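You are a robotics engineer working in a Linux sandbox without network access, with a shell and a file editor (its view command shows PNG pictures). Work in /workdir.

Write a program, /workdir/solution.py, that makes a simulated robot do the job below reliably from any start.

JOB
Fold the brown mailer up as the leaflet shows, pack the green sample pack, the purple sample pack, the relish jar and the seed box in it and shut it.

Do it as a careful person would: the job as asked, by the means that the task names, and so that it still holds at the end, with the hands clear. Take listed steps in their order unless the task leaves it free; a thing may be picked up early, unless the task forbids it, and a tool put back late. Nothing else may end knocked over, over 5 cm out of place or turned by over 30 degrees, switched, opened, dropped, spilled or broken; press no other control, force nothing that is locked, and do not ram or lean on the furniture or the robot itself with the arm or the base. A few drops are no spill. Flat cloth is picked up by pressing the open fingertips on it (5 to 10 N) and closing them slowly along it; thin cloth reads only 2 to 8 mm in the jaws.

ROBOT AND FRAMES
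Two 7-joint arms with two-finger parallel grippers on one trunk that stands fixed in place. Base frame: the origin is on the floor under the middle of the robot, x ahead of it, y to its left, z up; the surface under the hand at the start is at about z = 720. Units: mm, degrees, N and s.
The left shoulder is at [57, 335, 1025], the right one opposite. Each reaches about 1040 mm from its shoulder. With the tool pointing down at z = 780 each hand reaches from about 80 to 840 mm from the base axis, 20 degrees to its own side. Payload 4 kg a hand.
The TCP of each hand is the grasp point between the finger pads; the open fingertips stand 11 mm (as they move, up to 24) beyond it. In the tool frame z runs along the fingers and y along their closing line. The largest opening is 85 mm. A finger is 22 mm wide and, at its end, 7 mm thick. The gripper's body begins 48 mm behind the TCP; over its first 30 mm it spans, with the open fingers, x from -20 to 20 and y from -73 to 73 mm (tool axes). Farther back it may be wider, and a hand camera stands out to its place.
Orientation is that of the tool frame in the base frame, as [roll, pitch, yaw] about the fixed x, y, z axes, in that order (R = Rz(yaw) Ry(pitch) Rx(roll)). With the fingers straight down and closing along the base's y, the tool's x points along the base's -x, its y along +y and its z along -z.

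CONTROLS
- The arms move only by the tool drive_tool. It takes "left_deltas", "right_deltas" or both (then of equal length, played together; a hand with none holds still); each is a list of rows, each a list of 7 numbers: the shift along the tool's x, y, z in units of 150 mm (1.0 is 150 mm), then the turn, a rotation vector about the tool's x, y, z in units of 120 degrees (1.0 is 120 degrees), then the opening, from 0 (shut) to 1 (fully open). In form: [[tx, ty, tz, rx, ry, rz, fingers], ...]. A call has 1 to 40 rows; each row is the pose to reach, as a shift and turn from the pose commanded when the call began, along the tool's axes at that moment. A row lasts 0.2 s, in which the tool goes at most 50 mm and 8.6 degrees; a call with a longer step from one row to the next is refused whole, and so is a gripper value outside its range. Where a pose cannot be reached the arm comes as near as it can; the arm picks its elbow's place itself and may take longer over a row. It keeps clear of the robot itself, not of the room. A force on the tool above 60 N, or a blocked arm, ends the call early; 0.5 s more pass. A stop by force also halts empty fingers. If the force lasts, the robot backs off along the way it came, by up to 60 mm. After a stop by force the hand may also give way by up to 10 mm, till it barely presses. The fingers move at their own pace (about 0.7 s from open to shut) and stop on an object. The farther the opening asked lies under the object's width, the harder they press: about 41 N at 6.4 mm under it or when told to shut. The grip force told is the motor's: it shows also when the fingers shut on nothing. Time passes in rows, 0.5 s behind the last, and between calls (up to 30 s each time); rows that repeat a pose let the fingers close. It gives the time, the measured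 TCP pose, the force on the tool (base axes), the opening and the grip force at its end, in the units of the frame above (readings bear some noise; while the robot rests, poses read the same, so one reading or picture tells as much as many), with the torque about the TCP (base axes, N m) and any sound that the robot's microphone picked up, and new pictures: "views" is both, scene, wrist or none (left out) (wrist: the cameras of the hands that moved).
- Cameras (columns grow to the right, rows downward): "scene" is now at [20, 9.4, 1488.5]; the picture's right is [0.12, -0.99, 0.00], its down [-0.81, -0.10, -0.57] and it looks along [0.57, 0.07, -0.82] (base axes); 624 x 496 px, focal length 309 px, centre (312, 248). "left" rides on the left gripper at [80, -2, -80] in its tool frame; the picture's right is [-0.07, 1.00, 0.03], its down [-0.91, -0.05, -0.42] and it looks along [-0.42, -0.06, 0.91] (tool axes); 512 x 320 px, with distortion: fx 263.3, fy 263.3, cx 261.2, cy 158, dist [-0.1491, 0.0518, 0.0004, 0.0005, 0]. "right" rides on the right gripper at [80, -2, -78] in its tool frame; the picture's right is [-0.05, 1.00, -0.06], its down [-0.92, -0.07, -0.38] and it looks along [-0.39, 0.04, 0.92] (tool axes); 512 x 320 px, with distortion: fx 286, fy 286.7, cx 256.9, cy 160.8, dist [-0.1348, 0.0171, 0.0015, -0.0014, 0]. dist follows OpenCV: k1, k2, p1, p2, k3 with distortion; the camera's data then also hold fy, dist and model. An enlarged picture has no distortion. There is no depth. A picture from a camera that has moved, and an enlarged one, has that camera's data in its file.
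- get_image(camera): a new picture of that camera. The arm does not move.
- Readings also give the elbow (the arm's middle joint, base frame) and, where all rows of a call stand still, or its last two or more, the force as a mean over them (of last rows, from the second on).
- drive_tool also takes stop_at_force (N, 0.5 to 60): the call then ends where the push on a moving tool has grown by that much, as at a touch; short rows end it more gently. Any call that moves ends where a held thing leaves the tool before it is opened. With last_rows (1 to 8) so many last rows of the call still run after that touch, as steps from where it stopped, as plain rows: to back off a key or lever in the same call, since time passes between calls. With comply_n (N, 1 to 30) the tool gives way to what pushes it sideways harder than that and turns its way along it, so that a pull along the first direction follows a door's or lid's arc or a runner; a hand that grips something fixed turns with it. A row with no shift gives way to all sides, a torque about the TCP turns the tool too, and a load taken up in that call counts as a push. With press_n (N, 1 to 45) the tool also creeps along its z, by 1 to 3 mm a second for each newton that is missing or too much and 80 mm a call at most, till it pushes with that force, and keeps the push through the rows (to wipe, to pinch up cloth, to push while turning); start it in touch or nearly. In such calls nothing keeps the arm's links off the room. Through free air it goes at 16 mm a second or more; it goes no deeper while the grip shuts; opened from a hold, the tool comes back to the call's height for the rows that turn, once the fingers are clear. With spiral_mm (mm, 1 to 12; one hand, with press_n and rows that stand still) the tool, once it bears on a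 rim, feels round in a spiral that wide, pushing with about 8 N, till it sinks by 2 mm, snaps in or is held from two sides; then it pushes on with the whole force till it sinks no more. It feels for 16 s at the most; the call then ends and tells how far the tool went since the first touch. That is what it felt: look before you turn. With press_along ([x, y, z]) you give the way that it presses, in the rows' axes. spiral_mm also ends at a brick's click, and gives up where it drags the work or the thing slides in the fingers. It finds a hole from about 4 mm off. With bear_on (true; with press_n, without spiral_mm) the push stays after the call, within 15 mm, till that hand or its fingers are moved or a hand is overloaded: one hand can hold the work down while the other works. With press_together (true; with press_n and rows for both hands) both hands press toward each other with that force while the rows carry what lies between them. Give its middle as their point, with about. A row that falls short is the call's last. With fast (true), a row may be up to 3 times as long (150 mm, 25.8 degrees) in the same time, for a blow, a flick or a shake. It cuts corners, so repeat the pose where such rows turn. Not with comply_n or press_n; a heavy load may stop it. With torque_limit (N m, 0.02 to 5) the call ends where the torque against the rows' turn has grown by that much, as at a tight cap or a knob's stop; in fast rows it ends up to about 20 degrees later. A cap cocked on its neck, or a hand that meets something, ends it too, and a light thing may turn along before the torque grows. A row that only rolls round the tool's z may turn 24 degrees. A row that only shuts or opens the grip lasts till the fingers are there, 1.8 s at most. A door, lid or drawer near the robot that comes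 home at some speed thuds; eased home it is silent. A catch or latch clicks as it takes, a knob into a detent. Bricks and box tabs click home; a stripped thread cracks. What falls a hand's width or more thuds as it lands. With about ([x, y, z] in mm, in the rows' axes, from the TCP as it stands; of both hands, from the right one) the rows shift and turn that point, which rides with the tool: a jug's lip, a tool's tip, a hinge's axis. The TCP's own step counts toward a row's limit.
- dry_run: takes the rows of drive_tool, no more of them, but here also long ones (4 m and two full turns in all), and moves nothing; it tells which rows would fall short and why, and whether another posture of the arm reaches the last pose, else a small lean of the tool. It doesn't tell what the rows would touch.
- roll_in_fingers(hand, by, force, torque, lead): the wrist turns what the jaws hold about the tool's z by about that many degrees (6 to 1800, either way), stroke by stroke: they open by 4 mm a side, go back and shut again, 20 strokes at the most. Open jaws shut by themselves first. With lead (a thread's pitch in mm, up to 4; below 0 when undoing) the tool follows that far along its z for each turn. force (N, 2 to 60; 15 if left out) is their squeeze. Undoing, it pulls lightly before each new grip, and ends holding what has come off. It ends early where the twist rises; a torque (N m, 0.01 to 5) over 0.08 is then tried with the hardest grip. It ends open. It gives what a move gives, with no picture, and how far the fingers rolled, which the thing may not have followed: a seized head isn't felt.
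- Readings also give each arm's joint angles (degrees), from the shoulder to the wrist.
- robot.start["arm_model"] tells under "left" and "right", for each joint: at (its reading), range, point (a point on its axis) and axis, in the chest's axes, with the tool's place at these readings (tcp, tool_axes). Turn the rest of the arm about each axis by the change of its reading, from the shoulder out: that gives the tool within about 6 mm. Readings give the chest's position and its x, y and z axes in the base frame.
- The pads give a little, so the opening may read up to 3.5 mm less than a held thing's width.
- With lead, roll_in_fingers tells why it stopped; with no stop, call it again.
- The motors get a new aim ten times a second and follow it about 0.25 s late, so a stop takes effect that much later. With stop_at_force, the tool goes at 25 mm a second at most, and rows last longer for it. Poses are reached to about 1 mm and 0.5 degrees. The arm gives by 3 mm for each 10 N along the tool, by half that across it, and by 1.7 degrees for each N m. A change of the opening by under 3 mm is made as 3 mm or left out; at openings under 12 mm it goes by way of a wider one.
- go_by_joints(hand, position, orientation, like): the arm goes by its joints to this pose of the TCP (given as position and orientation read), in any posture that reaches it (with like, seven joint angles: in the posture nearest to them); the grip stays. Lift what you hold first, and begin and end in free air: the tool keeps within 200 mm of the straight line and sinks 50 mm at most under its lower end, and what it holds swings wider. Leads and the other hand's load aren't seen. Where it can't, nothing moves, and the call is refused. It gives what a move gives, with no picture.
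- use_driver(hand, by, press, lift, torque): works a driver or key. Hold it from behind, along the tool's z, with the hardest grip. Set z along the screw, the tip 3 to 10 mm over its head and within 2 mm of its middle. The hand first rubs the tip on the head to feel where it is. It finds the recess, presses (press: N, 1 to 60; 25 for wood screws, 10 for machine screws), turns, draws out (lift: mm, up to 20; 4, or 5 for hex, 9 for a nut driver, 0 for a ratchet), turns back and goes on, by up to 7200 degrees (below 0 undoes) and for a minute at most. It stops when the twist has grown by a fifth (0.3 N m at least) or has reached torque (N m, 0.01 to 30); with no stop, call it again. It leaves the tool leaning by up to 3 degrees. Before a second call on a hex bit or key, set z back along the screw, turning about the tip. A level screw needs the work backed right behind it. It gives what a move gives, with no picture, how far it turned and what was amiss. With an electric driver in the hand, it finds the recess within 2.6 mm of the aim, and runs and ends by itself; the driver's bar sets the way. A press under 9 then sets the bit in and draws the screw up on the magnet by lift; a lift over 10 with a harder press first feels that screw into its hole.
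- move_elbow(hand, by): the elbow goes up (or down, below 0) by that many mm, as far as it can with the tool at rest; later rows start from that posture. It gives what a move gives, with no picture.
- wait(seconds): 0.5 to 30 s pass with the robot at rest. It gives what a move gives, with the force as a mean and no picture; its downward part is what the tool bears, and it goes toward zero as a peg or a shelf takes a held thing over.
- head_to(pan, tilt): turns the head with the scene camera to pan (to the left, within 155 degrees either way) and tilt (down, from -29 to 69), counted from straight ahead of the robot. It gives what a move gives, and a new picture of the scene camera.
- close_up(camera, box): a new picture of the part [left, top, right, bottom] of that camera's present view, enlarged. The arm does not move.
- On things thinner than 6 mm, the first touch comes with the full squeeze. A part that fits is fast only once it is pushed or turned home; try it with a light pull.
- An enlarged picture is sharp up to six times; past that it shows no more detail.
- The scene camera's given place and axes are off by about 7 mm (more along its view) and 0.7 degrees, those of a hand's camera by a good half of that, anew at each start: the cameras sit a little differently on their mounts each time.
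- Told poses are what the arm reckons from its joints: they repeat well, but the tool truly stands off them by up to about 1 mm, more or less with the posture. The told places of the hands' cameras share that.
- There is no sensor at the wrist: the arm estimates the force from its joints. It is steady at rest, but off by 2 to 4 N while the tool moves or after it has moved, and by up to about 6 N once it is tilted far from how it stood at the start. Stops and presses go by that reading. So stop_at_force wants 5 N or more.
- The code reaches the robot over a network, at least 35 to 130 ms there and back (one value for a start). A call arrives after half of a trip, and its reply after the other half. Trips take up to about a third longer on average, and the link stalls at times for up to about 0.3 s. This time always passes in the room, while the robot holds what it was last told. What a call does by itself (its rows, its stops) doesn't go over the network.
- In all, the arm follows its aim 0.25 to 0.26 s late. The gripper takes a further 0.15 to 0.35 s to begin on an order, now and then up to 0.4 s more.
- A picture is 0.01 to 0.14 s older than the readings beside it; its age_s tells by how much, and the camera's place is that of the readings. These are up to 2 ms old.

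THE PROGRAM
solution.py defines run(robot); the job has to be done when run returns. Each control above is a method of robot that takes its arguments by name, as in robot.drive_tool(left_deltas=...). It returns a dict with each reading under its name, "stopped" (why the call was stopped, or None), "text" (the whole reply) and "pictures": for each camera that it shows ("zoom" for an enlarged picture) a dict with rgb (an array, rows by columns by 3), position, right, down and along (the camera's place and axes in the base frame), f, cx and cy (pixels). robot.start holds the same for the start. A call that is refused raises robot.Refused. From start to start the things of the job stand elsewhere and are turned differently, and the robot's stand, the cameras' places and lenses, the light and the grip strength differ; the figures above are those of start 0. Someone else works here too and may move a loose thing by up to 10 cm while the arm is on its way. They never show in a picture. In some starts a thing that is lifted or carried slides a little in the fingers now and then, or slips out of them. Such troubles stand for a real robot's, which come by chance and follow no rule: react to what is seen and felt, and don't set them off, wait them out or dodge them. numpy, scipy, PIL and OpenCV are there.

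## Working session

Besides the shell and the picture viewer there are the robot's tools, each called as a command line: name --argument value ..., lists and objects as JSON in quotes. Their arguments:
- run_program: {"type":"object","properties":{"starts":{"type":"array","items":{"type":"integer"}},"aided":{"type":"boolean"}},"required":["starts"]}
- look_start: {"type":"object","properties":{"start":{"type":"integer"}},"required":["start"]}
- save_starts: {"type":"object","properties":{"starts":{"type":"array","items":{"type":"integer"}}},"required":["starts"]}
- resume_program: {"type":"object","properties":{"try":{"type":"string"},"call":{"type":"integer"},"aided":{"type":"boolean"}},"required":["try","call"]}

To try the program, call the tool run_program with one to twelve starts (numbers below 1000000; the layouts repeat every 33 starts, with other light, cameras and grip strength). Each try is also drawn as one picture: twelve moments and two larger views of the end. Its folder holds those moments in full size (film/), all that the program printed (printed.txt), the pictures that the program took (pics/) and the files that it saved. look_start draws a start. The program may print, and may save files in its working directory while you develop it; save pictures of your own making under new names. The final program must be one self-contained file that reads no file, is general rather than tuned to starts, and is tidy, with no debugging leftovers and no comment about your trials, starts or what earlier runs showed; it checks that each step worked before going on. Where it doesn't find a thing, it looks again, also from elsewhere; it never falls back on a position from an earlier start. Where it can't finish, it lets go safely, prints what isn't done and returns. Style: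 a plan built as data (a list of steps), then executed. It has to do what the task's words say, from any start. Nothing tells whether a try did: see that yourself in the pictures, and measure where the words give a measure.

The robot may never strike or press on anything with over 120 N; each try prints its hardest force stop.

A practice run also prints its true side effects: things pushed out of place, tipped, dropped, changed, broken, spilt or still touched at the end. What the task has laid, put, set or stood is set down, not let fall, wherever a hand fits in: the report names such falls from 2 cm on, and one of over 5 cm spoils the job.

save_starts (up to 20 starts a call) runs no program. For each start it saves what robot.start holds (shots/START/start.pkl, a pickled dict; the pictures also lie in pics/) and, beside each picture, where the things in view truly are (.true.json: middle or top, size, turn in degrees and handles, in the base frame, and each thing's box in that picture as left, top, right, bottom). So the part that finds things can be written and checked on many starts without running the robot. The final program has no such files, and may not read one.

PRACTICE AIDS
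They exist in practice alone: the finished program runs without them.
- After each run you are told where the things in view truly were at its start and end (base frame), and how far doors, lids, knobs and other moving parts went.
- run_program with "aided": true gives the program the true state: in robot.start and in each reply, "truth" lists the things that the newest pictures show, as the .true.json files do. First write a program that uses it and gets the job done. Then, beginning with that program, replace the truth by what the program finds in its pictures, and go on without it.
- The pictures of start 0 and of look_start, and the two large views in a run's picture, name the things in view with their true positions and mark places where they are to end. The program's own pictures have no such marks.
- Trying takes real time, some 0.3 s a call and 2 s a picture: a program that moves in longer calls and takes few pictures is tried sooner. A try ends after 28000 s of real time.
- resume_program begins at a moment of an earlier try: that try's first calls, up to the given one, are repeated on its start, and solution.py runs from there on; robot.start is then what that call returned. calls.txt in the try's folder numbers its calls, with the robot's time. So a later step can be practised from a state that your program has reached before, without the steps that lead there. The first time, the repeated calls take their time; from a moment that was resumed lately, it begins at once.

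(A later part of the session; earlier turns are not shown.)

View /tmp/t.png

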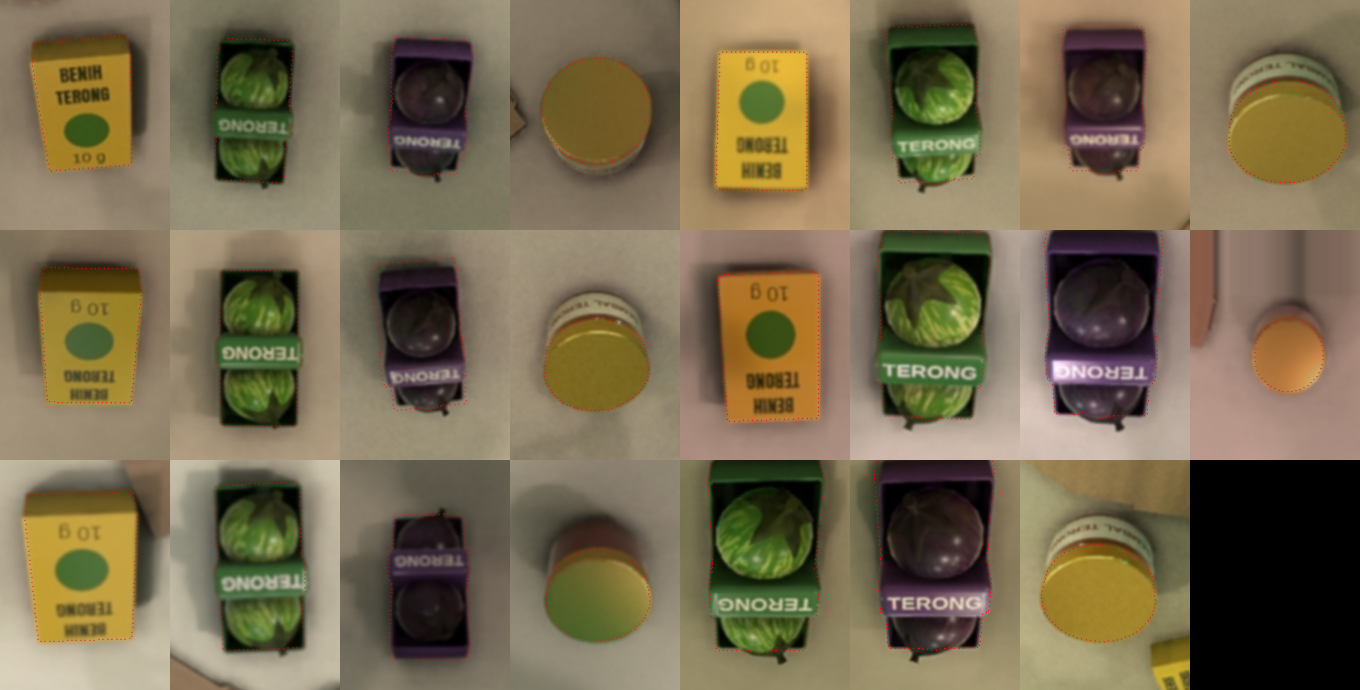

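```bash
cd /workdir && wc -l dev/*.py && cat b.sh p.sh l.sh
```

```text
  174 dev/core.py
   51 dev/dbg.py
   19 dev/e1.py
   29 dev/e2.py
   26 dev/e3.py
   13 dev/e4.py
   40 dev/e5.py
   28 dev/e6.py
   21 dev/ev.py
   91 dev/fake.py
  306 dev/fold.py
   77 dev/lid.py
   45 dev/model.py
   16 dev/mont.py
   20 dev/mosaic.py
  207 dev/see.py
   17 dev/survey.py
   78 dev/survey_x.py
   19 dev/tops.py
   78 dev/x.py
 1355 total
#!/bin/bash
cd /workdir; cat dev/core.py dev/model.py dev/dbg.py "$@" > solution.py; python3 -m py_compile solution.py
#!/bin/bash
d=$(ls -dt /workdir/runs/* | head -1); echo $d; cat $d/log.txt; tail -1 $d/calls.txt; python3 /workdir/dev/mont.py $d "${1:-s[0-9]*.png}" ${2:-3} ${3:-480} 2>/dev/null
#!/bin/bash
# logs of all tries of the newest run; optional grep pattern
n=$(ls -d /workdir/runs/* | sed 's/.*runs\///; s/_.*//' | sort -n | tail -1)
for d in /workdir/runs/${n}_*; do echo "== $(basename $d) $(tail -1 $d/calls.txt)"; grep -E "${1:-.}" $d/log.txt | cut -c1-${2:-400}; tail -4 $d/printed.txt; done
```

```bash
cd /workdir && cat dev/core.py dev/model.py dev/dbg.py
```

```text
import math
import re
from collections import namedtuple
import numpy as np
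import cv2
from scipy.spatial.transform import Rotation

HANDS = ("left", "right")
X, Y, Z = np.eye(3)
FULL_OPENING = 85.0


def unit(v):
    v = np.asarray(v, float)
    return v / np.linalg.norm(v)


def turn(axis, degrees):
    return Rotation.from_rotvec(unit(axis) * math.radians(degrees)).as_matrix()


def frame(origin, axes=np.eye(3)):
    T = np.eye(4)
    T[:3, :3], T[:3, 3] = axes, origin
    return T


def apply(T, points):
    return np.asarray(points, float) @ T[:3, :3].T + T[:3, 3]


def tip_reach(opening):
    """How far the fingertips stand beyond the TCP at this opening."""
    return -33.0 + math.sqrt(57.0 ** 2 - (opening / 2 - 6.2) ** 2)


def tool_axes(along, camera_side):
    z = unit(along)
    x = unit(np.asarray(camera_side, float) - z * np.dot(camera_side, z))
    return np.column_stack([x, np.cross(z, x), z])


def blend(A, B, t):
    spin = Rotation.from_matrix(A[:3, :3].T @ B[:3, :3]).as_rotvec()
    return frame(A[:3, 3] + t * (B[:3, 3] - A[:3, 3]), A[:3, :3] @ Rotation.from_rotvec(t * spin).as_matrix())


def gap(A, B):
    """Distance and angle between two poses."""
    return (np.linalg.norm(B[:3, 3] - A[:3, 3]),
            math.degrees(Rotation.from_matrix(A[:3, :3].T @ B[:3, :3]).magnitude()))


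class Rig:
    """The robot, driven through absolute tool poses."""

    def __init__(self, robot):
        self.robot, self.reading = robot, robot.start
        self.aim = {h: self.pose(h) for h in HANDS}
        self.jaws = {h: self.reading[h + "_opening"] for h in HANDS}

    def pose(self, hand):
        axes = Rotation.from_euler("xyz", self.reading[hand + "_orientation"], degrees=True).as_matrix()
        return frame(self.reading[hand + "_position"], axes)

    def force(self, hand):
        return np.array(self.reading[hand + "_ft_force"])

    def call(self, control, **arguments):
        reply = getattr(self.robot, control)(**arguments)
        self.reading = {**self.reading, **reply}
        [out(f"[{reply['time']:.0f}] SOUND", l) for l in reply['text'].split('\n') if re.search('sound|click|thud|crack', l)]
        return reply

    def drive(self, paths, step=40.0, spin=8.0, jaws=None, carrying=False, **options):
        """Leads each hand through its stations, in step with the other. Returns why it stopped, if it did.

        A station is a pose, or a pose with the opening to have there.
        """
        self.jaws.update(jaws or {})
        count = max(len(p) for p in paths.values())
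        stations = {h: [(self.aim[h], self.jaws[h])] for h in paths}
        for h, p in paths.items():
            for s in list(p) + [p[-1]] * (count - len(p)):
                stations[h].append(s if isinstance(s, tuple) else (s, stations[h][-1][1]))
        rows = {h: [] for h in paths}
        for i in range(count):
            gaps = [gap(s[i][0], s[i + 1][0]) for s in stations.values()]
            n = max(1, math.ceil(max(max(d / step, a / spin) for d, a in gaps) - 1e-6))
            for h, s in stations.items():
                (A, a), (B, b) = s[i:i + 2]
                rows[h] += [(blend(A, B, k / n), a + (b - a) * k / n) for k in range(1, n + 1)]
        first, total = 0, len(next(iter(rows.values())))
        while first < total:
            part = {h: r[first:first + 40] for h, r in rows.items()}
            reply = self.call("drive_tool", **{h + "_deltas": [self.row(h, *s) for s in p] for h, p in part.items()}, **options)
            stopped = reply["stopped"] or ("out of reach" if "out of reach" in reply["text"] else None)
            for h, p in part.items():
                self.aim[h], self.jaws[h] = p[-1]
            if not stopped:
                first += 40
                continue
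            self.aim.update({h: self.pose(h) for h in (HANDS if "measured" in stopped else part)})
            out('STOP', reply['time'], [l[:300] for l in reply['text'].split('\n') if 'reach' in l] or stopped)
            if carrying or "left the tool" not in stopped:
                return stopped
            row = re.search(r"row (\d+)", stopped)
            first = min(first + (int(row.group(1)) - 1 if row else 39), total - 1)
        return None

    def row(self, hand, pose, opening):
        D = np.linalg.inv(self.aim[hand]) @ pose
        spin = Rotation.from_matrix(D[:3, :3]).as_rotvec(degrees=True)
        return [*map(float, D[:3, 3] / 150), *map(float, spin / 120), float(np.clip(opening / FULL_OPENING, 0, 1))]

    def travel(self, goals, jaws=None):
        """Moves through free air along lists of poses; each wrist rolls the way round that its joint allows."""
        count = max(len(g) for g in goals.values())
        goals = {h: [self.aim[h]] + list(g) + [g[-1]] * (count - len(g)) for h, g in goals.items()}
        paths = {h: [] for h in goals}
        for i in range(count):
            ends = {h: (posture(h, g[i]), posture(h, g[i + 1])) for h, g in goals.items()}
            n = max(1, math.ceil(max(max(np.linalg.norm((b - a)[:3]) / 44, np.linalg.norm((b - a)[3:]) / 8.2) for a, b in ends.values())))
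            for h, (a, b) in ends.items():
                paths[h] += [from_posture(a + (b - a) * (k + 1) / n) for k in range(n)]
        return self.drive(paths, step=49.0, spin=8.5, jaws=jaws)


SIDE = {"left": -1, "right": 1}
OTHER = {"left": "right", "right": "left"}
DOWN = np.diag([1.0, -1.0, -1.0])


def swing_to(along):
    """The rotation vector, in degrees, that tips a hanging tool into this direction."""
    axis = np.cross(-Z, along)
    size = np.linalg.norm(axis)
    return axis / size * math.degrees(math.atan2(size, -along[2])) if size > 1e-9 else np.zeros(3)


def posture(hand, T):
    """A pose as position, lean and roll; the roll is counted within the range of that hand's wrist."""
    swing = swing_to(T[:3, 2])
    upright = Rotation.from_rotvec(-swing, degrees=True).apply(T[:3, 0])
    roll = (SIDE[hand] * math.degrees(math.atan2(upright[1], upright[0])) + 140) % 360 - 140
    return np.r_[T[:3, 3], swing[:2], SIDE[hand] * roll]


def from_posture(p):
    return frame(p[:3], Rotation.from_rotvec([p[3], p[4], 0], degrees=True).as_matrix() @ turn(Z, p[5]) @ DOWN)


def cos(degrees):
    return math.cos(math.radians(degrees))


def sin(degrees):
    return math.sin(math.radians(degrees))


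def finger_pose(M, hand, tip, lean=(0, 0), roll=180, opening=0.0, push=None):
    """The tool pose with the fingertips at tip, in the mailer's frame M mirrored so that +x is the hand's own side.

    lean: degrees outward and toward the lid. roll: 0 has the camera toward the lid, 90 inward, 180 to the front.
    With push, it is the fingertips' foremost corner in that direction that comes to lie at tip.
    """
    along = unit([-math.tan(math.radians(lean[0])), -math.tan(math.radians(lean[1])), -1])
    camera = Rotation.from_rotvec(swing_to(along), degrees=True).apply([-sin(roll), cos(roll), 0])
    tip = np.array(tip, float)
    if push is not None:
        push = unit(push)
        tip -= push * (11 * abs(push @ camera) + (opening / 2 + 6.5) * abs(push @ np.cross(along, camera)))
    mirror = np.array([SIDE[hand], 1, 1])
    return M @ frame((tip - along * tip_reach(opening)) * mirror, tool_axes(along * mirror, camera * mirror))


# The mailer, flat, in its own frame: the origin is on the table under the middle of the base, x runs
# to the right along the base and y toward the lid. A panel is (parent, a point of its hinge, the way
# it extends from the hinge, its outline).
CARD = 3.0


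def both_sides(half):
    return half + [(-x, y) for x, y in reversed(half)]


def make_panels():
    ear = [(96.5, 59.5), (143, 59.5), (146.5, 63), (146.5, 96), (123, 110), (96.5, 111.5)]
    wing = [(87.5, 117), (100, 121), (112, 130.5), (124, 144.5), (135, 162), (135, 199), (87.5, 216.5)]
    panels = {
        "base": (None, (0, 0), (0, 1), both_sides([(98, -56.5), (98, 56.5)])),
        "front wall": ("base", (0, -56.5), (0, -1), both_sides([(96.5, -114), (96.5, -56.5)])),
        "back wall": ("base", (0, 56.5), (0, 1), both_sides([(96.5, 56.5), (96.5, 114.5)])),
        "lid": ("back wall", (0, 114.5), (0, 1), both_sides([(87.5, 114.5), (87.5, 224.2)])),
        "tuck flap": ("lid", (0, 224.2), (0, 1), both_sides([(82.5, 224.2), (82.5, 255.5), (80, 265.5), (72.5, 273), (62.5, 275.5)])),
    }
    for hand, s in SIDE.items():
        for name, parent, hinge, outline in (
                ("front ear", "front wall", 95, [(x, -y) for x, y in reversed(ear)]),
                ("back ear", "back wall", 95, ear),
                ("lid wing", "lid", 87, wing),
                ("outer wall", "base", 98.2, [(98.2, -58), (156.3, -58), (156.3, 58), (98.2, 58)]),
                ("wall top", hand + " outer wall", 156.3, [(156.3, -54), (163.1, -54), (163.1, 54), (156.3, 54)]),
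                ("inner wall", hand + " wall top", 163.1, [(163.1, -54), (217.5, -51), (217.5, 51), (163.1, 54)])):
            panels[f"{hand} {name}"] = (parent, (s * hinge, 0), (s, 0), [(s * x, y) for x, y in outline][::s])
    return panels


PANELS = make_panels()


def panel_frames(angles):
    """For each panel, the motion that takes it from where it lies in the flat blank to where these angles put it."""
    frames = {"base": np.eye(4)}
    for name, (parent, hinge, outward, _) in PANELS.items():
        if parent:
            pivot, axes = np.array([*hinge, CARD / 2]), turn((outward[1], -outward[0], 0), angles.get(name, 0))
            frames[name] = frames[parent] @ frame(pivot - axes @ pivot, axes)
    return frames

# ---- development helpers
from PIL import Image
import time as _time
np.set_printoptions(precision=1, suppress=True, linewidth=200)
def out(*a):
    with open('log.txt','a') as f: print(*a,file=f)
def tr(rig, name):
    for t in rig.reading.get('truth', []):
        if t['name'] == name: return t
def true_frame(rig):
    m = tr(rig, 'brown mailer')
    return frame([m['centre'][0], m['centre'][1], m['foot_top_z'][0]], turn(Z, m['yaw']))
AB={'left':'L','right':'R','back':'b','front':'f','wall':'W','ear':'E','outer':'o','inner':'i','top':'t','lid':'lid','wing':'Wg','tuck':'tuck','flap':''}
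_seen={}
def angles(rig):
    m = tr(rig, 'brown mailer')
    s = f"M{m['centre'][0]:.0f},{m['centre'][1]:.0f},{m['centre'][2]:.0f} y{m['yaw']:.0f} t{m['tilt']} " if m else ''
    now = sorted(''.join(AB[w] for w in t['name'].split()[2:]) + f"={t['now']:.0f}" for t in rig.reading.get('truth', []) if 'moves' in t and t['name'].startswith('brown') and abs(t['now'])>0.4)
    new = [a for a in now if _seen.get(a.split('=')[0]) != a]
    _seen.update({a.split('=')[0]: a for a in now})
    if _seen.get('M') == s: s = ''
    elif s: _seen['M'] = s
    return s + ' '.join(new)
def log(rig, tag, M=np.eye(4), hands=HANDS):
    Mi = np.linalg.inv(M); s = f"[{rig.reading['time']:.0f}] {tag}: "
    for h in hands:
        P = Mi @ rig.pose(h); A = Mi @ rig.aim[h]
        tip = P[:3, 3] + P[:3, 2] * tip_reach(rig.reading[h + '_opening'])
        s += f"{h[0]} tip{tip} err{P[:3,3]-A[:3,3]} F{Mi[:3,:3] @ rig.force(h)} o{rig.reading[h+'_opening']}/{rig.reading[h+'_finger_force']:.0f}N | "
    ex=[l[:400] for l in rig.reading['text'].split('\n') if not l.startswith(('time','left_','right_','chest','head','stop','heard')) and 'joints allow a turn' not in l and 'times; it has' not in l and l]
    out(s + angles(rig), ex or '')
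_n=[0]
def snap(rig, name, M, cam='scene', half=230, at=(0,50,30)):
    p = rig.reading.get('pics0',{}).get(cam) or rig.robot.start['pictures'].get(cam)
    if p is None or cam!='scene':
        p = rig.call('get_image',camera=cam)['pictures'][cam]
        rig.reading['pics0']={**rig.reading.get('pics0',{}),cam:p}
    if cam=='scene':
        d = apply(M, at) - p['position']; z = d @ p['along']
        u, v = p['cx'] + p['f'] * (d @ p['right']) / z, p['cy'] + p['f'] * (d @ p['down']) / z
        w = half * p['f'] / z
        p = rig.call('close_up', camera=cam, box=[int(u - w), int(v - .8 * w), int(u + w), int(v + .8 * w)])['pictures']['zoom']
    _n[0]+=1
    Image.fromarray(p['rgb']).save(f's{_n[0]:02d}_{name}.png')
def tp(M, tip, along=(0,0,-1), cam=(0,-1,0), opening=0, at=(0,0,0)):
    R = tool_axes(along, cam)
    return M @ frame(np.array(tip, float) - R @ (np.array(at,float) + Z*tip_reach(opening)), R)
def lean(ax, ay):
    """finger direction when the hand's top leans ax degrees toward +x and ay toward +y"""
    return unit([-math.tan(math.radians(ax)), -math.tan(math.radians(ay)), -1])
```

```bash
cd /workdir && cat dev/fold.py dev/lid.py
```

```text
GIVE_ACROSS, GIVE_DOWN = 0.65, 0.43
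SHOULDER = {"left": np.array([57.0, 335, 1025]), "right": np.array([57.0, -335, 1025])}
ARM_REACH, HAND_LENGTH = 715.0, 334.0
MIDDLE = np.array([0, 45.0, 0])


def wrap(degrees, period=360):
    return (degrees + period / 2) % period - period / 2


def yaw_of(M):
    return math.degrees(math.atan2(M[1, 0], M[0, 0]))


def reaching(hand, tip):
    """The most upright finger direction with which that hand reaches the point, and its lean."""
    away = unit((tip - SHOULDER[hand]) * [1, 1, 0])
    for lean in range(0, 70):
        along = sin(lean) * away - cos(lean) * Z
        if np.linalg.norm(tip - HAND_LENGTH * along - SHOULDER[hand]) < ARM_REACH:
            break
    return along, lean


class Job:
    def __init__(self, robot):
        self.rig = Rig(robot)
        self.M = self.table = None
        self.held, self.angles = {}, {}

    def locate(self):
        self.M = true_frame(self.rig)
        if self.table is not None:
            self.M[2, 3] = self.table

    def tip(self, hand):
        return apply(self.rig.pose(hand), Z * tip_reach(self.rig.reading[hand + "_opening"]))

    def home(self):
        for h in HANDS:
            T = from_posture([430, -SIDE[h] * 290, 980, 0, 0, SIDE[h] * 110])
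            self.rig.call("go_by_joints", hand=h, position=T[:3, 3].tolist(),
                          orientation=Rotation.from_matrix(T[:3, :3]).as_euler("xyz", degrees=True).tolist(), like=[-45, 38, -70, 100, 38, 78, 65])
            self.rig.aim[h] = T
            out(h, self.rig.reading[h + '_joint angles'], self.rig.reading[h + '_elbow'], self.rig.reading['time'])

    def feel_table(self, hand, point):
        rig = self.rig
        rig.travel({hand: [self.at(hand, (*point, z), (0, 0), 110) for z in (80, 15)]}, jaws={hand: 0})
        rig.drive({hand: [self.at(hand, (*point, -10), (0, 0), 110)]}, step=2, stop_at_force=6)
        self.table = self.tip(hand)[2] - 3
        out('table', self.table, self.M[2, 3], rig.force(hand))
        self.M[2, 3] = self.table
        rig.drive({hand: [self.at(hand, (*point, 80), (0, 0), 110)]})

    def at(self, hand, tip, *args, **kw):
        return finger_pose(self.M, hand, tip, *args, **kw)

    def log(self, tag, hands=HANDS):
        log(self.rig, tag, self.M, hands)

    def rest_pose(self, hand):
        return self.at(hand, (250, -40, 170), (15, 0), 135)

    def rest(self, *hands):
        self.rig.travel({h: [self.rest_pose(h)] for h in hands or HANDS}, jaws={h: 0 for h in hands or HANDS})

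    def hold_path(self, hand, point, lean, roll, height=80):
        self.held[hand] = (point, lean, roll)
        return [self.at(hand, (*point, z), lean, roll) for z in (height, 14)]

    def hold_pose(self, hand, force, shift=(0, 0)):
        point, lean, roll = self.held[hand]
        return self.at(hand, (*np.add(point, shift), 3 - force * 0.52), lean, roll, push=-Z)

    def unhold(self, hand, height=80):
        point, lean, roll = self.held.pop(hand)
        self.rig.drive({hand: [self.at(hand, (*point, z), lean, roll) for z in (0, 12, 40, height)]})


POCKETS = [((161.5, -73), (-102.5, 227)), ((-161.5, -73), (102.5, 227)),
           ((161.5, -73), (-161.5, 73)), ((-161.5, -73), (161.5, 73))]


def standing(hand, tip):
    along, _ = reaching(hand, tip)
    axes = tool_axes(along, (0, SIDE[hand], 0))
    return frame(tip + Z * (11 * abs(axes[2, 0]) + 6.5 * abs(axes[2, 1])) - along * tip_reach(0), axes)


def steer(job, goal):
    rig = job.rig
    for _ in range(5):
        job.locate()
        M = job.M
        wanted = wrap(yaw_of(goal) - yaw_of(M))
        start, end = apply(M, MIDDLE), apply(goal, MIDDLE)
        if abs(wanted) < 5 and np.linalg.norm(end - start) < 14:
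            return
        options = []
        for pair in POCKETS:
            right, left = sorted(apply(M, [(*p, 0) for p in pair]), key=lambda p: p[1])
            slant = math.degrees(math.atan2(right[0] - left[0], left[1] - right[1]))
            swing = np.clip(slant + wanted, -62, 62) - slant
            lean = max(reaching("left", left)[1], reaching("right", right)[1])
            options.append((abs(wanted - swing) + 10 * max(0, abs(slant) - 62) + 10 * max(0, lean - 30) + lean / 10,
                            swing, {"left": left, "right": right}))
        _, swing, tips = min(options, key=lambda o: o[0])
        track = {h: [p + (end - start) * t for t in np.linspace(0, 1, 6)]
                    + [end + turn(Z, a) @ (p - start) for a in np.linspace(0, swing, int(abs(swing) / 6) + 2)[1:]] for h, p in tips.items()}
        rig.travel({h: [standing(h, t[0] + z * Z) for z in (90, 12)] for h, t in track.items()}, jaws={h: 0 for h in HANDS})
        rig.drive({h: [standing(h, t[0] + 5 * Z)] + [standing(h, p) for p in [t[0]] + t + [t[-1]]] for h, t in track.items()}, step=22)
        job.log('steered')
        rig.drive({h: [standing(h, t[-1] + 90 * Z)] for h, t in track.items()})


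def pry(job, hand, hinge, outward, length, hold, roll, press, top=45, keep=False):
    rig, other = job.rig, OTHER[hand]
    hinge, outward = np.array([*hinge, 0.0]), np.array([*outward, 0.0])

    def edge(angle, radius, offset=(0, 0, 0)):
        return job.at(hand, hinge + radius * (cos(angle) * outward + sin(angle) * Z) + offset, (0, 0), roll, push=-outward)

    job.locate()
    rig.travel({other: job.hold_path(other, *hold),
                hand: [edge(0, length + 10, 80 * Z), edge(0, length + 10, 10 * Z)]}, jaws={hand: 0, other: 0})
    rig.drive({other: [job.hold_pose(other, 42)], hand: [edge(0, length + 7, -2.5 * Z)]}, step=8)
    rig.drive({other: [job.hold_pose(other, 42, outward[:2] * [-1, 1] * press * 0.6)], hand: [edge(0, length - press, -2.5 * Z)]}, step=4)
    job.log('push')
    rig.drive({hand: [edge(a, length, -outward * press) for a in range(0, top + 1, 3)]})
    job.log('lifted', [hand])
    rig.drive({other: [job.hold_pose(other, 42)], hand: [edge(top - 5, length + 6), edge(top - 15, length + 20)]}, step=15)
    if not keep:
        job.unhold(other)
    job.log('pried', [])


def raise_back(job, hand='right'):
    rig, other = job.rig, OTHER[hand]
    job.locate()
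    def P(angle, radius, lean, x=10):
        n = np.array([0, -sin(angle), cos(angle)]) if angle > 75 else -Y
        return job.at(hand, (x, 56.5 + radius * cos(angle), 1.5 + radius * sin(angle)), (15, lean), 0, push=n)
    rig.travel({other: job.hold_path(other, (145, -25), (45, 0), 170),
                hand: [P(10, 232, 0), P(4, 225, 0)]}, jaws={hand: 0, other: 0})
    rig.drive({other: [job.hold_pose(other, 38)], hand: [P(1, 220, 0)]}, step=8)
    rig.drive({hand: [P(*s) for s in ((1, 210, 0), (8, 203, 0), (16, 198, 5), (30, 191, 10), (45, 190, 15), (60, 192, 15),
                                      (75, 194, 15), (90, 196, 10), (110, 198, 0), (125, 199, 0), (142, 200, 0))]}, step=14)
    job.log('over', [hand])
    rig.call('wait', seconds=5)
    job.angles['back wall'] = 72
    rig.drive({hand: [P(a, 200, l) for a, l in ((125, 0), (110, 0), (95, 5), (80, 15), (62, 20))]}, step=30)
    def Q(angle, radius=45, x=-10):
        n = np.array([0, -sin(angle), cos(angle)])
        return job.at(hand, np.array([x, 56.5 + radius * cos(angle), 1.5 + radius * sin(angle)]) - 1.5 * n, (15, 23), 0, push=n)
    rig.travel({hand: [job.at(hand, (0, 150, 40), (15, 20), 0)]})
    job.log('behind')
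    rig.drive({hand: [Q(a) for a in np.linspace(60, 165, 15)]}, step=15)
    job.log('top')
    rig.call('wait', seconds=7)
    job.log('top', [hand])
    job.angles['back wall'] = 88
    rig.drive({hand: [Q(a) for a in np.linspace(165, 65, 9)] + [job.at(hand, (20, 125, 70), (15, 15), 0), job.at(hand, (230, 125, 120), (15, 5), 0)]})
    job.unhold(other)
    job.log('back', [])
    rig.travel({hand: [job.at(hand, (280, 40, 170), (20, 0), 60), job.rest_pose(hand)], other: [job.rest_pose(other)]})


def carry(job, goal, hand='right'):
    rig = job.rig
    job.locate()
    rig.travel({hand: [grip_pose(job, hand, z) for z in (110, 70, 26)]}, jaws={hand: 30})
    rig.drive({hand: [(grip_pose(job, hand, 26), 0)]})
    job.M = goal
    rig.drive({hand: [grip_pose(job, hand, 26)]}, step=10, spin=3)
    ungrip_front(job, hand)
    job.log('carried', [])
    job.rest()


def raise_front(job, top=165):
    rig, hand, other = job.rig, 'right', 'left'
    def P(angle, radius=45):
        n = np.array([0, sin(angle), cos(angle)])
        return job.at(hand, np.array([55, -56.5 - radius * cos(angle), 1.5 + radius * sin(angle)]) - 1.5 * n, (20, np.interp(angle, (20, 110), (0, -15))), 180, push=n if angle > 70 else Y)
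    rig.travel({hand: [P(15, 72), P(6, 65)]})
    rig.drive({hand: [P(a) for a in np.linspace(8, top, 22)]}, step=8)
    job.log('top')
    rig.call('wait', seconds=7)
    job.log('top', [hand])
    job.angles['front wall'] = 88
    rig.drive({hand: [P(a) for a in np.linspace(top, 65, 9)] + [P(60, 100)]})
    job.unhold(other)
    job.log('front', [])
    job.rest()


def grip_pose(job, hand, z, forward=0):
    return job.at(hand, (42, -56.5 - forward, z), (22, 0), 90, 3)


def grip_front(job, hand, z=26):
    rig = job.rig
    rig.travel({hand: [grip_pose(job, hand, *p) for p in ((100, 40), (72, 30), (70, 6), (z, 5))]}, jaws={hand: 26})
    rig.drive({hand: [(grip_pose(job, hand, z), 0)]})
    rig.drive({hand: [grip_pose(job, hand, z - 8)]}, step=4)
    job.log('gripped', [hand])


def ungrip_front(job, hand, z=26):
    rig = job.rig
    rig.drive({hand: [grip_pose(job, hand, z)]}, step=4)
    rig.drive({hand: [(grip_pose(job, hand, z), 26)]})
    rig.drive({hand: [grip_pose(job, hand, *p) for p in ((z + 3, 6), (70, 6), (72, 30), (100, 50))]})


def fold_ear(job, hand, back, top=168):
    """back: +1 for the back ear, -1 for the front one"""
    rig = job.rig
    lean = (42, -10) if back > 0 else (25, 0)
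    def P(angle, radius=38, z=26):
        u = np.array([cos(angle), -back * sin(angle), 0])
        n = np.array([-sin(angle), -back * cos(angle), 0])
        return job.at(hand, np.array([95, back * 58.5, z]) + radius * u - 1.5 * n, (lean[0], lean[1] * np.interp(angle, (100, top), (1, 2.7))), 180, push=n)
    rig.travel({hand: [job.at(hand, (190, 0, 70), lean, 180), job.at(hand, (180, back * 95, 40), lean, 180), P(-25, 47)]})
    rig.drive({hand: [P(a) for a in np.linspace(-5, top, 18)]}, step=10)
    job.log('ear top', [hand])
    rig.drive({hand: [P(a) for a in np.linspace(top, 93, 6)]}, step=15)
    job.angles[f"{hand} {'back' if back > 0 else 'front'} ear"] = 90
    rig.drive({hand: [P(70), P(50), job.at(hand, (190, 0, 70), lean, 180)]})
    job.log('ear', [])


def fold_ears(job, hand):
    job.locate()
    grip_front(job, OTHER[hand])
    fold_ear(job, hand, 1)
    fold_ear(job, hand, -1)
    ungrip_front(job, OTHER[hand])
    job.rest()


def roll_side(job, hand, spread, press=16):
    rig = job.rig
    job.locate()
    grip_front(job, OTHER[hand])
    seat_back(job, hand)
    def edge(angle, radius, offset=(0, 0, 0)):
        return job.at(hand, np.array([163.1 + radius * cos(angle), -29, radius * sin(angle)]) + offset, (0, 0), 150, push=-X)
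    rig.travel({hand: [edge(0, 68, 80 * Z), edge(0, 68, 10 * Z)]}, jaws={hand: 0})
    rig.drive({hand: [edge(0, 64, -2.5 * Z)]}, step=6)
    brace = grip_pose(job, OTHER[hand], 18)
    brace[:3, 3] += job.M[:3, 0] * SIDE[hand] * press * 0.7
    rig.drive({hand: [edge(0, 57.4 - press, -2.5 * Z)], OTHER[hand]: [brace]}, step=4)
    job.log('push')
    rig.drive({hand: [edge(a, 57.4, -X * press) for a in range(0, 55, 3)]})
    job.log('lifted', [hand])
    rig.drive({hand: [edge(50, 64), edge(35, 80)], OTHER[hand]: [grip_pose(job, OTHER[hand], 18)]}, step=15)
    job.angles[hand + ' inner wall'] = 28
    job.log('pried', [])

    def closed(x, z, lean):
        return job.at(hand, (x, -8, z), (lean, -6), 180), 0
    def astride(inner, outer):
        (x, z), (dx, dz) = np.add(inner, outer) / 2, np.subtract(outer, inner)
        opening = math.hypot(dx, dz)
        return job.at(hand, (x, -8, z), (math.degrees(math.atan2(-dz, dx)), -6), 180, opening), opening
    brace = job.M @ frame((0, -56.5, 0), turn(X, spread)) @ frame((0, 56.5, 0)) @ np.linalg.inv(job.M) @ grip_pose(job, OTHER[hand], 18)
    rig.travel({hand: [closed(243, 30, 10)[0], closed(235, 6, 10)[0]], OTHER[hand]: [brace]})
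    def go(*stations):
        for s in stations:
            rig.drive({hand: [s], OTHER[hand]: [brace]}, step=6, spin=4)
            job.log('roll', [hand])
    rig.drive({hand: [closed(*s) for s in ((215, 12, 10), (201, 38, 10), (180, 60, 15), (156, 78, 20), (132, 89, 25), (108, 94, 30), (82, 94, 30), (70, 91, 30))]}, step=12)
    job.log('raised', [hand])
    rig.drive({hand: [closed(*s) for s in ((108, 96, 30), (135, 92, 30), (175, 85, 35), (168, 52, 45), (150, 52, 45), (125, 65, 45), (103, 68, 45))]}, step=25)
    rig.drive({hand: [closed(93, 63, 40), closed(88, 57, 35), closed(89, 52, 15)]}, step=4, spin=4)
    rig.call('wait', seconds=2)
    job.log('ironed', [hand])
    rig.drive({hand: [closed(100, 70, 15), closed(160, 85, 35), astride((131, 109), (170, 70))]}, step=25)
    rig.drive({hand: [astride((89, 75), (130, 30)), astride((73, 84), (113, 34)), astride((62, 86), (100, 35)), astride((54, 64), (100, 35))]}, step=12)
    go(astride((57, 42), (100, 32)), astride((63, 29), (100, 28)), astride((75, 27), (100, 27)), astride((83, 29), (100, 29)), astride((89, 32), (100, 32)))
    def shut(z):
        return job.at(hand, (94.8, -8, z), (0, -6), 180, 10), 0
    go(shut(32), shut(20), shut(13), shut(6))
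    job.angles.update({f'{hand} {p}': 90 for p in ('outer wall', 'wall top', 'inner wall')})
    go(shut(15), (shut(15)[0], 30))
    rig.drive({hand: [job.at(hand, (95, -15, 75), (0, -6), 180)]})
    job.log('off', [hand])
    go(closed(95, 72, 0), closed(95, 60, 0), closed(95, 53, 0), closed(95, 44, 0), closed(95, 70, 0))
    rig.drive({hand: [job.at(hand, (95, -15, 100), (0, -6), 180)]})
    ungrip_front(job, OTHER[hand])
    job.log('side', [])
    job.rest()


def seat_back(job, hand):
    rig = job.rig
    def P(x, y):
        return job.at(hand, (x, y, 118), (45, 0), 170)
    rig.travel({hand: [P(190, 60), P(180, 125), P(112, 125)]}, jaws={hand: 0})
    rig.drive({hand: [P(112, 45)]}, step=12)
    job.log('seat', [hand])
    rig.drive({hand: [P(112, 85), P(190, 85)]})
    job.log('seated', [])


LID_HINGE = np.array([56.5, 59.5])


def on_lid(lid, height, depth=0.0):
    """(y, z) of the point this far up the lid and this far in front of its middle plane."""
    return LID_HINGE + height * np.array([-sin(lid), cos(lid)]) - depth * np.array([cos(lid), sin(lid)])


def on_tuck(lid, tuck, radius, proud=1.5):
    return on_lid(lid, 109.7 + radius * cos(tuck) + proud * sin(tuck), radius * sin(tuck) - proud * cos(tuck))


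def fold_wing(job, hand, top=179):
    rig = job.rig
    def P(angle, radius=40, z=113):
        u = np.array([cos(angle), -sin(angle), 0])
        n = np.array([-sin(angle), -cos(angle), 0])
        return job.at(hand, np.array([87, 56.5, z]) + radius * u - 1.5 * n, (58, np.interp(angle, (40, 150), (0, -50))), np.interp(angle, (40, 150), (90, 72)), push=n)
    rig.travel({hand: [job.at(hand, (190, 30, 130), (58, 0), 90), job.at(hand, (180, 90, 120), (58, 0), 90), P(-25, 46)]}, jaws={hand: 0})
    for a, b in ((-5, 110), (110, top)):
        rig.drive({hand: [P(a) for a in np.linspace(a, b, 10)]}, step=10)
        job.log(f'wing {b}', [hand])
    rig.call('wait', seconds=7)
    job.log('held', [hand])
    rig.drive({hand: [P(a) for a in np.linspace(top, 60, 8)] + [job.at(hand, (190, 10, 130), (58, 0), 90)]}, step=15)
    job.angles[f"{hand} lid wing"] = 96
    job.log('wing', [])


def fold_tuck(job, hand, top=100):
    rig = job.rig
    def P(tuck, rise=0):
        y, z = on_tuck(np.interp(tuck, (40, 70), (-3, -1)), tuck, 51.3) + (2, -2)
        return job.at(hand, (25, y, z + rise), (15, 0), 180)
    rig.travel({hand: [job.at(hand, (170, 0, 250), (20, 0), 175), P(31, 30), P(31, 6)]}, jaws={hand: 0})
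    for a, b in ((31, 70), (70, top)):
        rig.drive({hand: [P(a) for a in np.linspace(a, b, 6)]}, step=10)
        job.log(f'tuck {b}', [hand])
    job.angles["tuck flap"] = 50
    rig.drive({hand: [P(a) for a in np.linspace(top, 45, 5)] + [P(45, 20)]}, step=15)
    job.log('tuck', [])


def shut_lid(job, hand):
    rig, other = job.rig, OTHER[hand]
    def cage(lid, tuck, lean, radius=38, slack=0, rise=0):
        front, across = on_tuck(lid, tuck, radius), np.array([cos(lean), -sin(lean)])
        normal = np.array([cos(lid), sin(lid)])
        opening = (on_lid(lid, 0, -1.5) - front) @ normal / (across @ normal) + slack
        y, z = front + across * opening / 2
        return job.at(hand, (10, y, z + rise), (0, lean), 90, opening), opening
    def P(lid, lean, opening, offset=(0, 0)):
        y, z = on_lid(lid, 72, -1.5) + offset + opening / 2 * np.array([-cos(lean), sin(lean)])
        return job.at(hand, (10, y, z), (0, lean), 90, opening), opening
    def block(x, y, z):
        return job.at(other, (x, y, z), (56, 42), 15, push=-Y)
    rig.travel({hand: [cage(0, 45, 10, slack=12, rise=25)[0]]}, jaws={hand: 40})
    for s in (cage(0, 50, 12, slack=10), cage(0, 70, 16, slack=5), cage(0, 92, 20)):
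        rig.drive({hand: [s]}, step=6, spin=4)
        job.log('cage', [hand])
    ungrip_front(job, other, 18)
    rig.travel({other: [job.at(other, (170, -80, 110), (30, 0), 90), block(170, 100, 90), block(20, 85, 35), block(-5, 58.5, 30)]}, jaws={other: 0})
    for s in (cage(15, 95, 8), cage(30, 98, -5), cage(45, 105, -18), cage(57, 113, -28), cage(68, 111, -35), P(72, -30, 62), P(80, -22, 62), P(88, -15, 62), P(94, -15, 62)):
        rig.drive({hand: [s]}, step=6, spin=4)
        job.log('shut', [hand])
    rig.call('wait', seconds=10)
    job.log('held')
    snap(rig, 'shut', job.M)
    rig.travel({other: [block(20, 85, 35), block(170, 100, 90)]})
    for s in (P(90, -15, 62), P(85, -15, 62), P(60, -15, 70), P(60, -15, 70, (0, 60))):
        rig.drive({hand: [s]}, step=6, spin=4)
        job.log('leave', [hand])
    job.rest()
    rig.call('wait', seconds=20)
    job.log('end', [])
```

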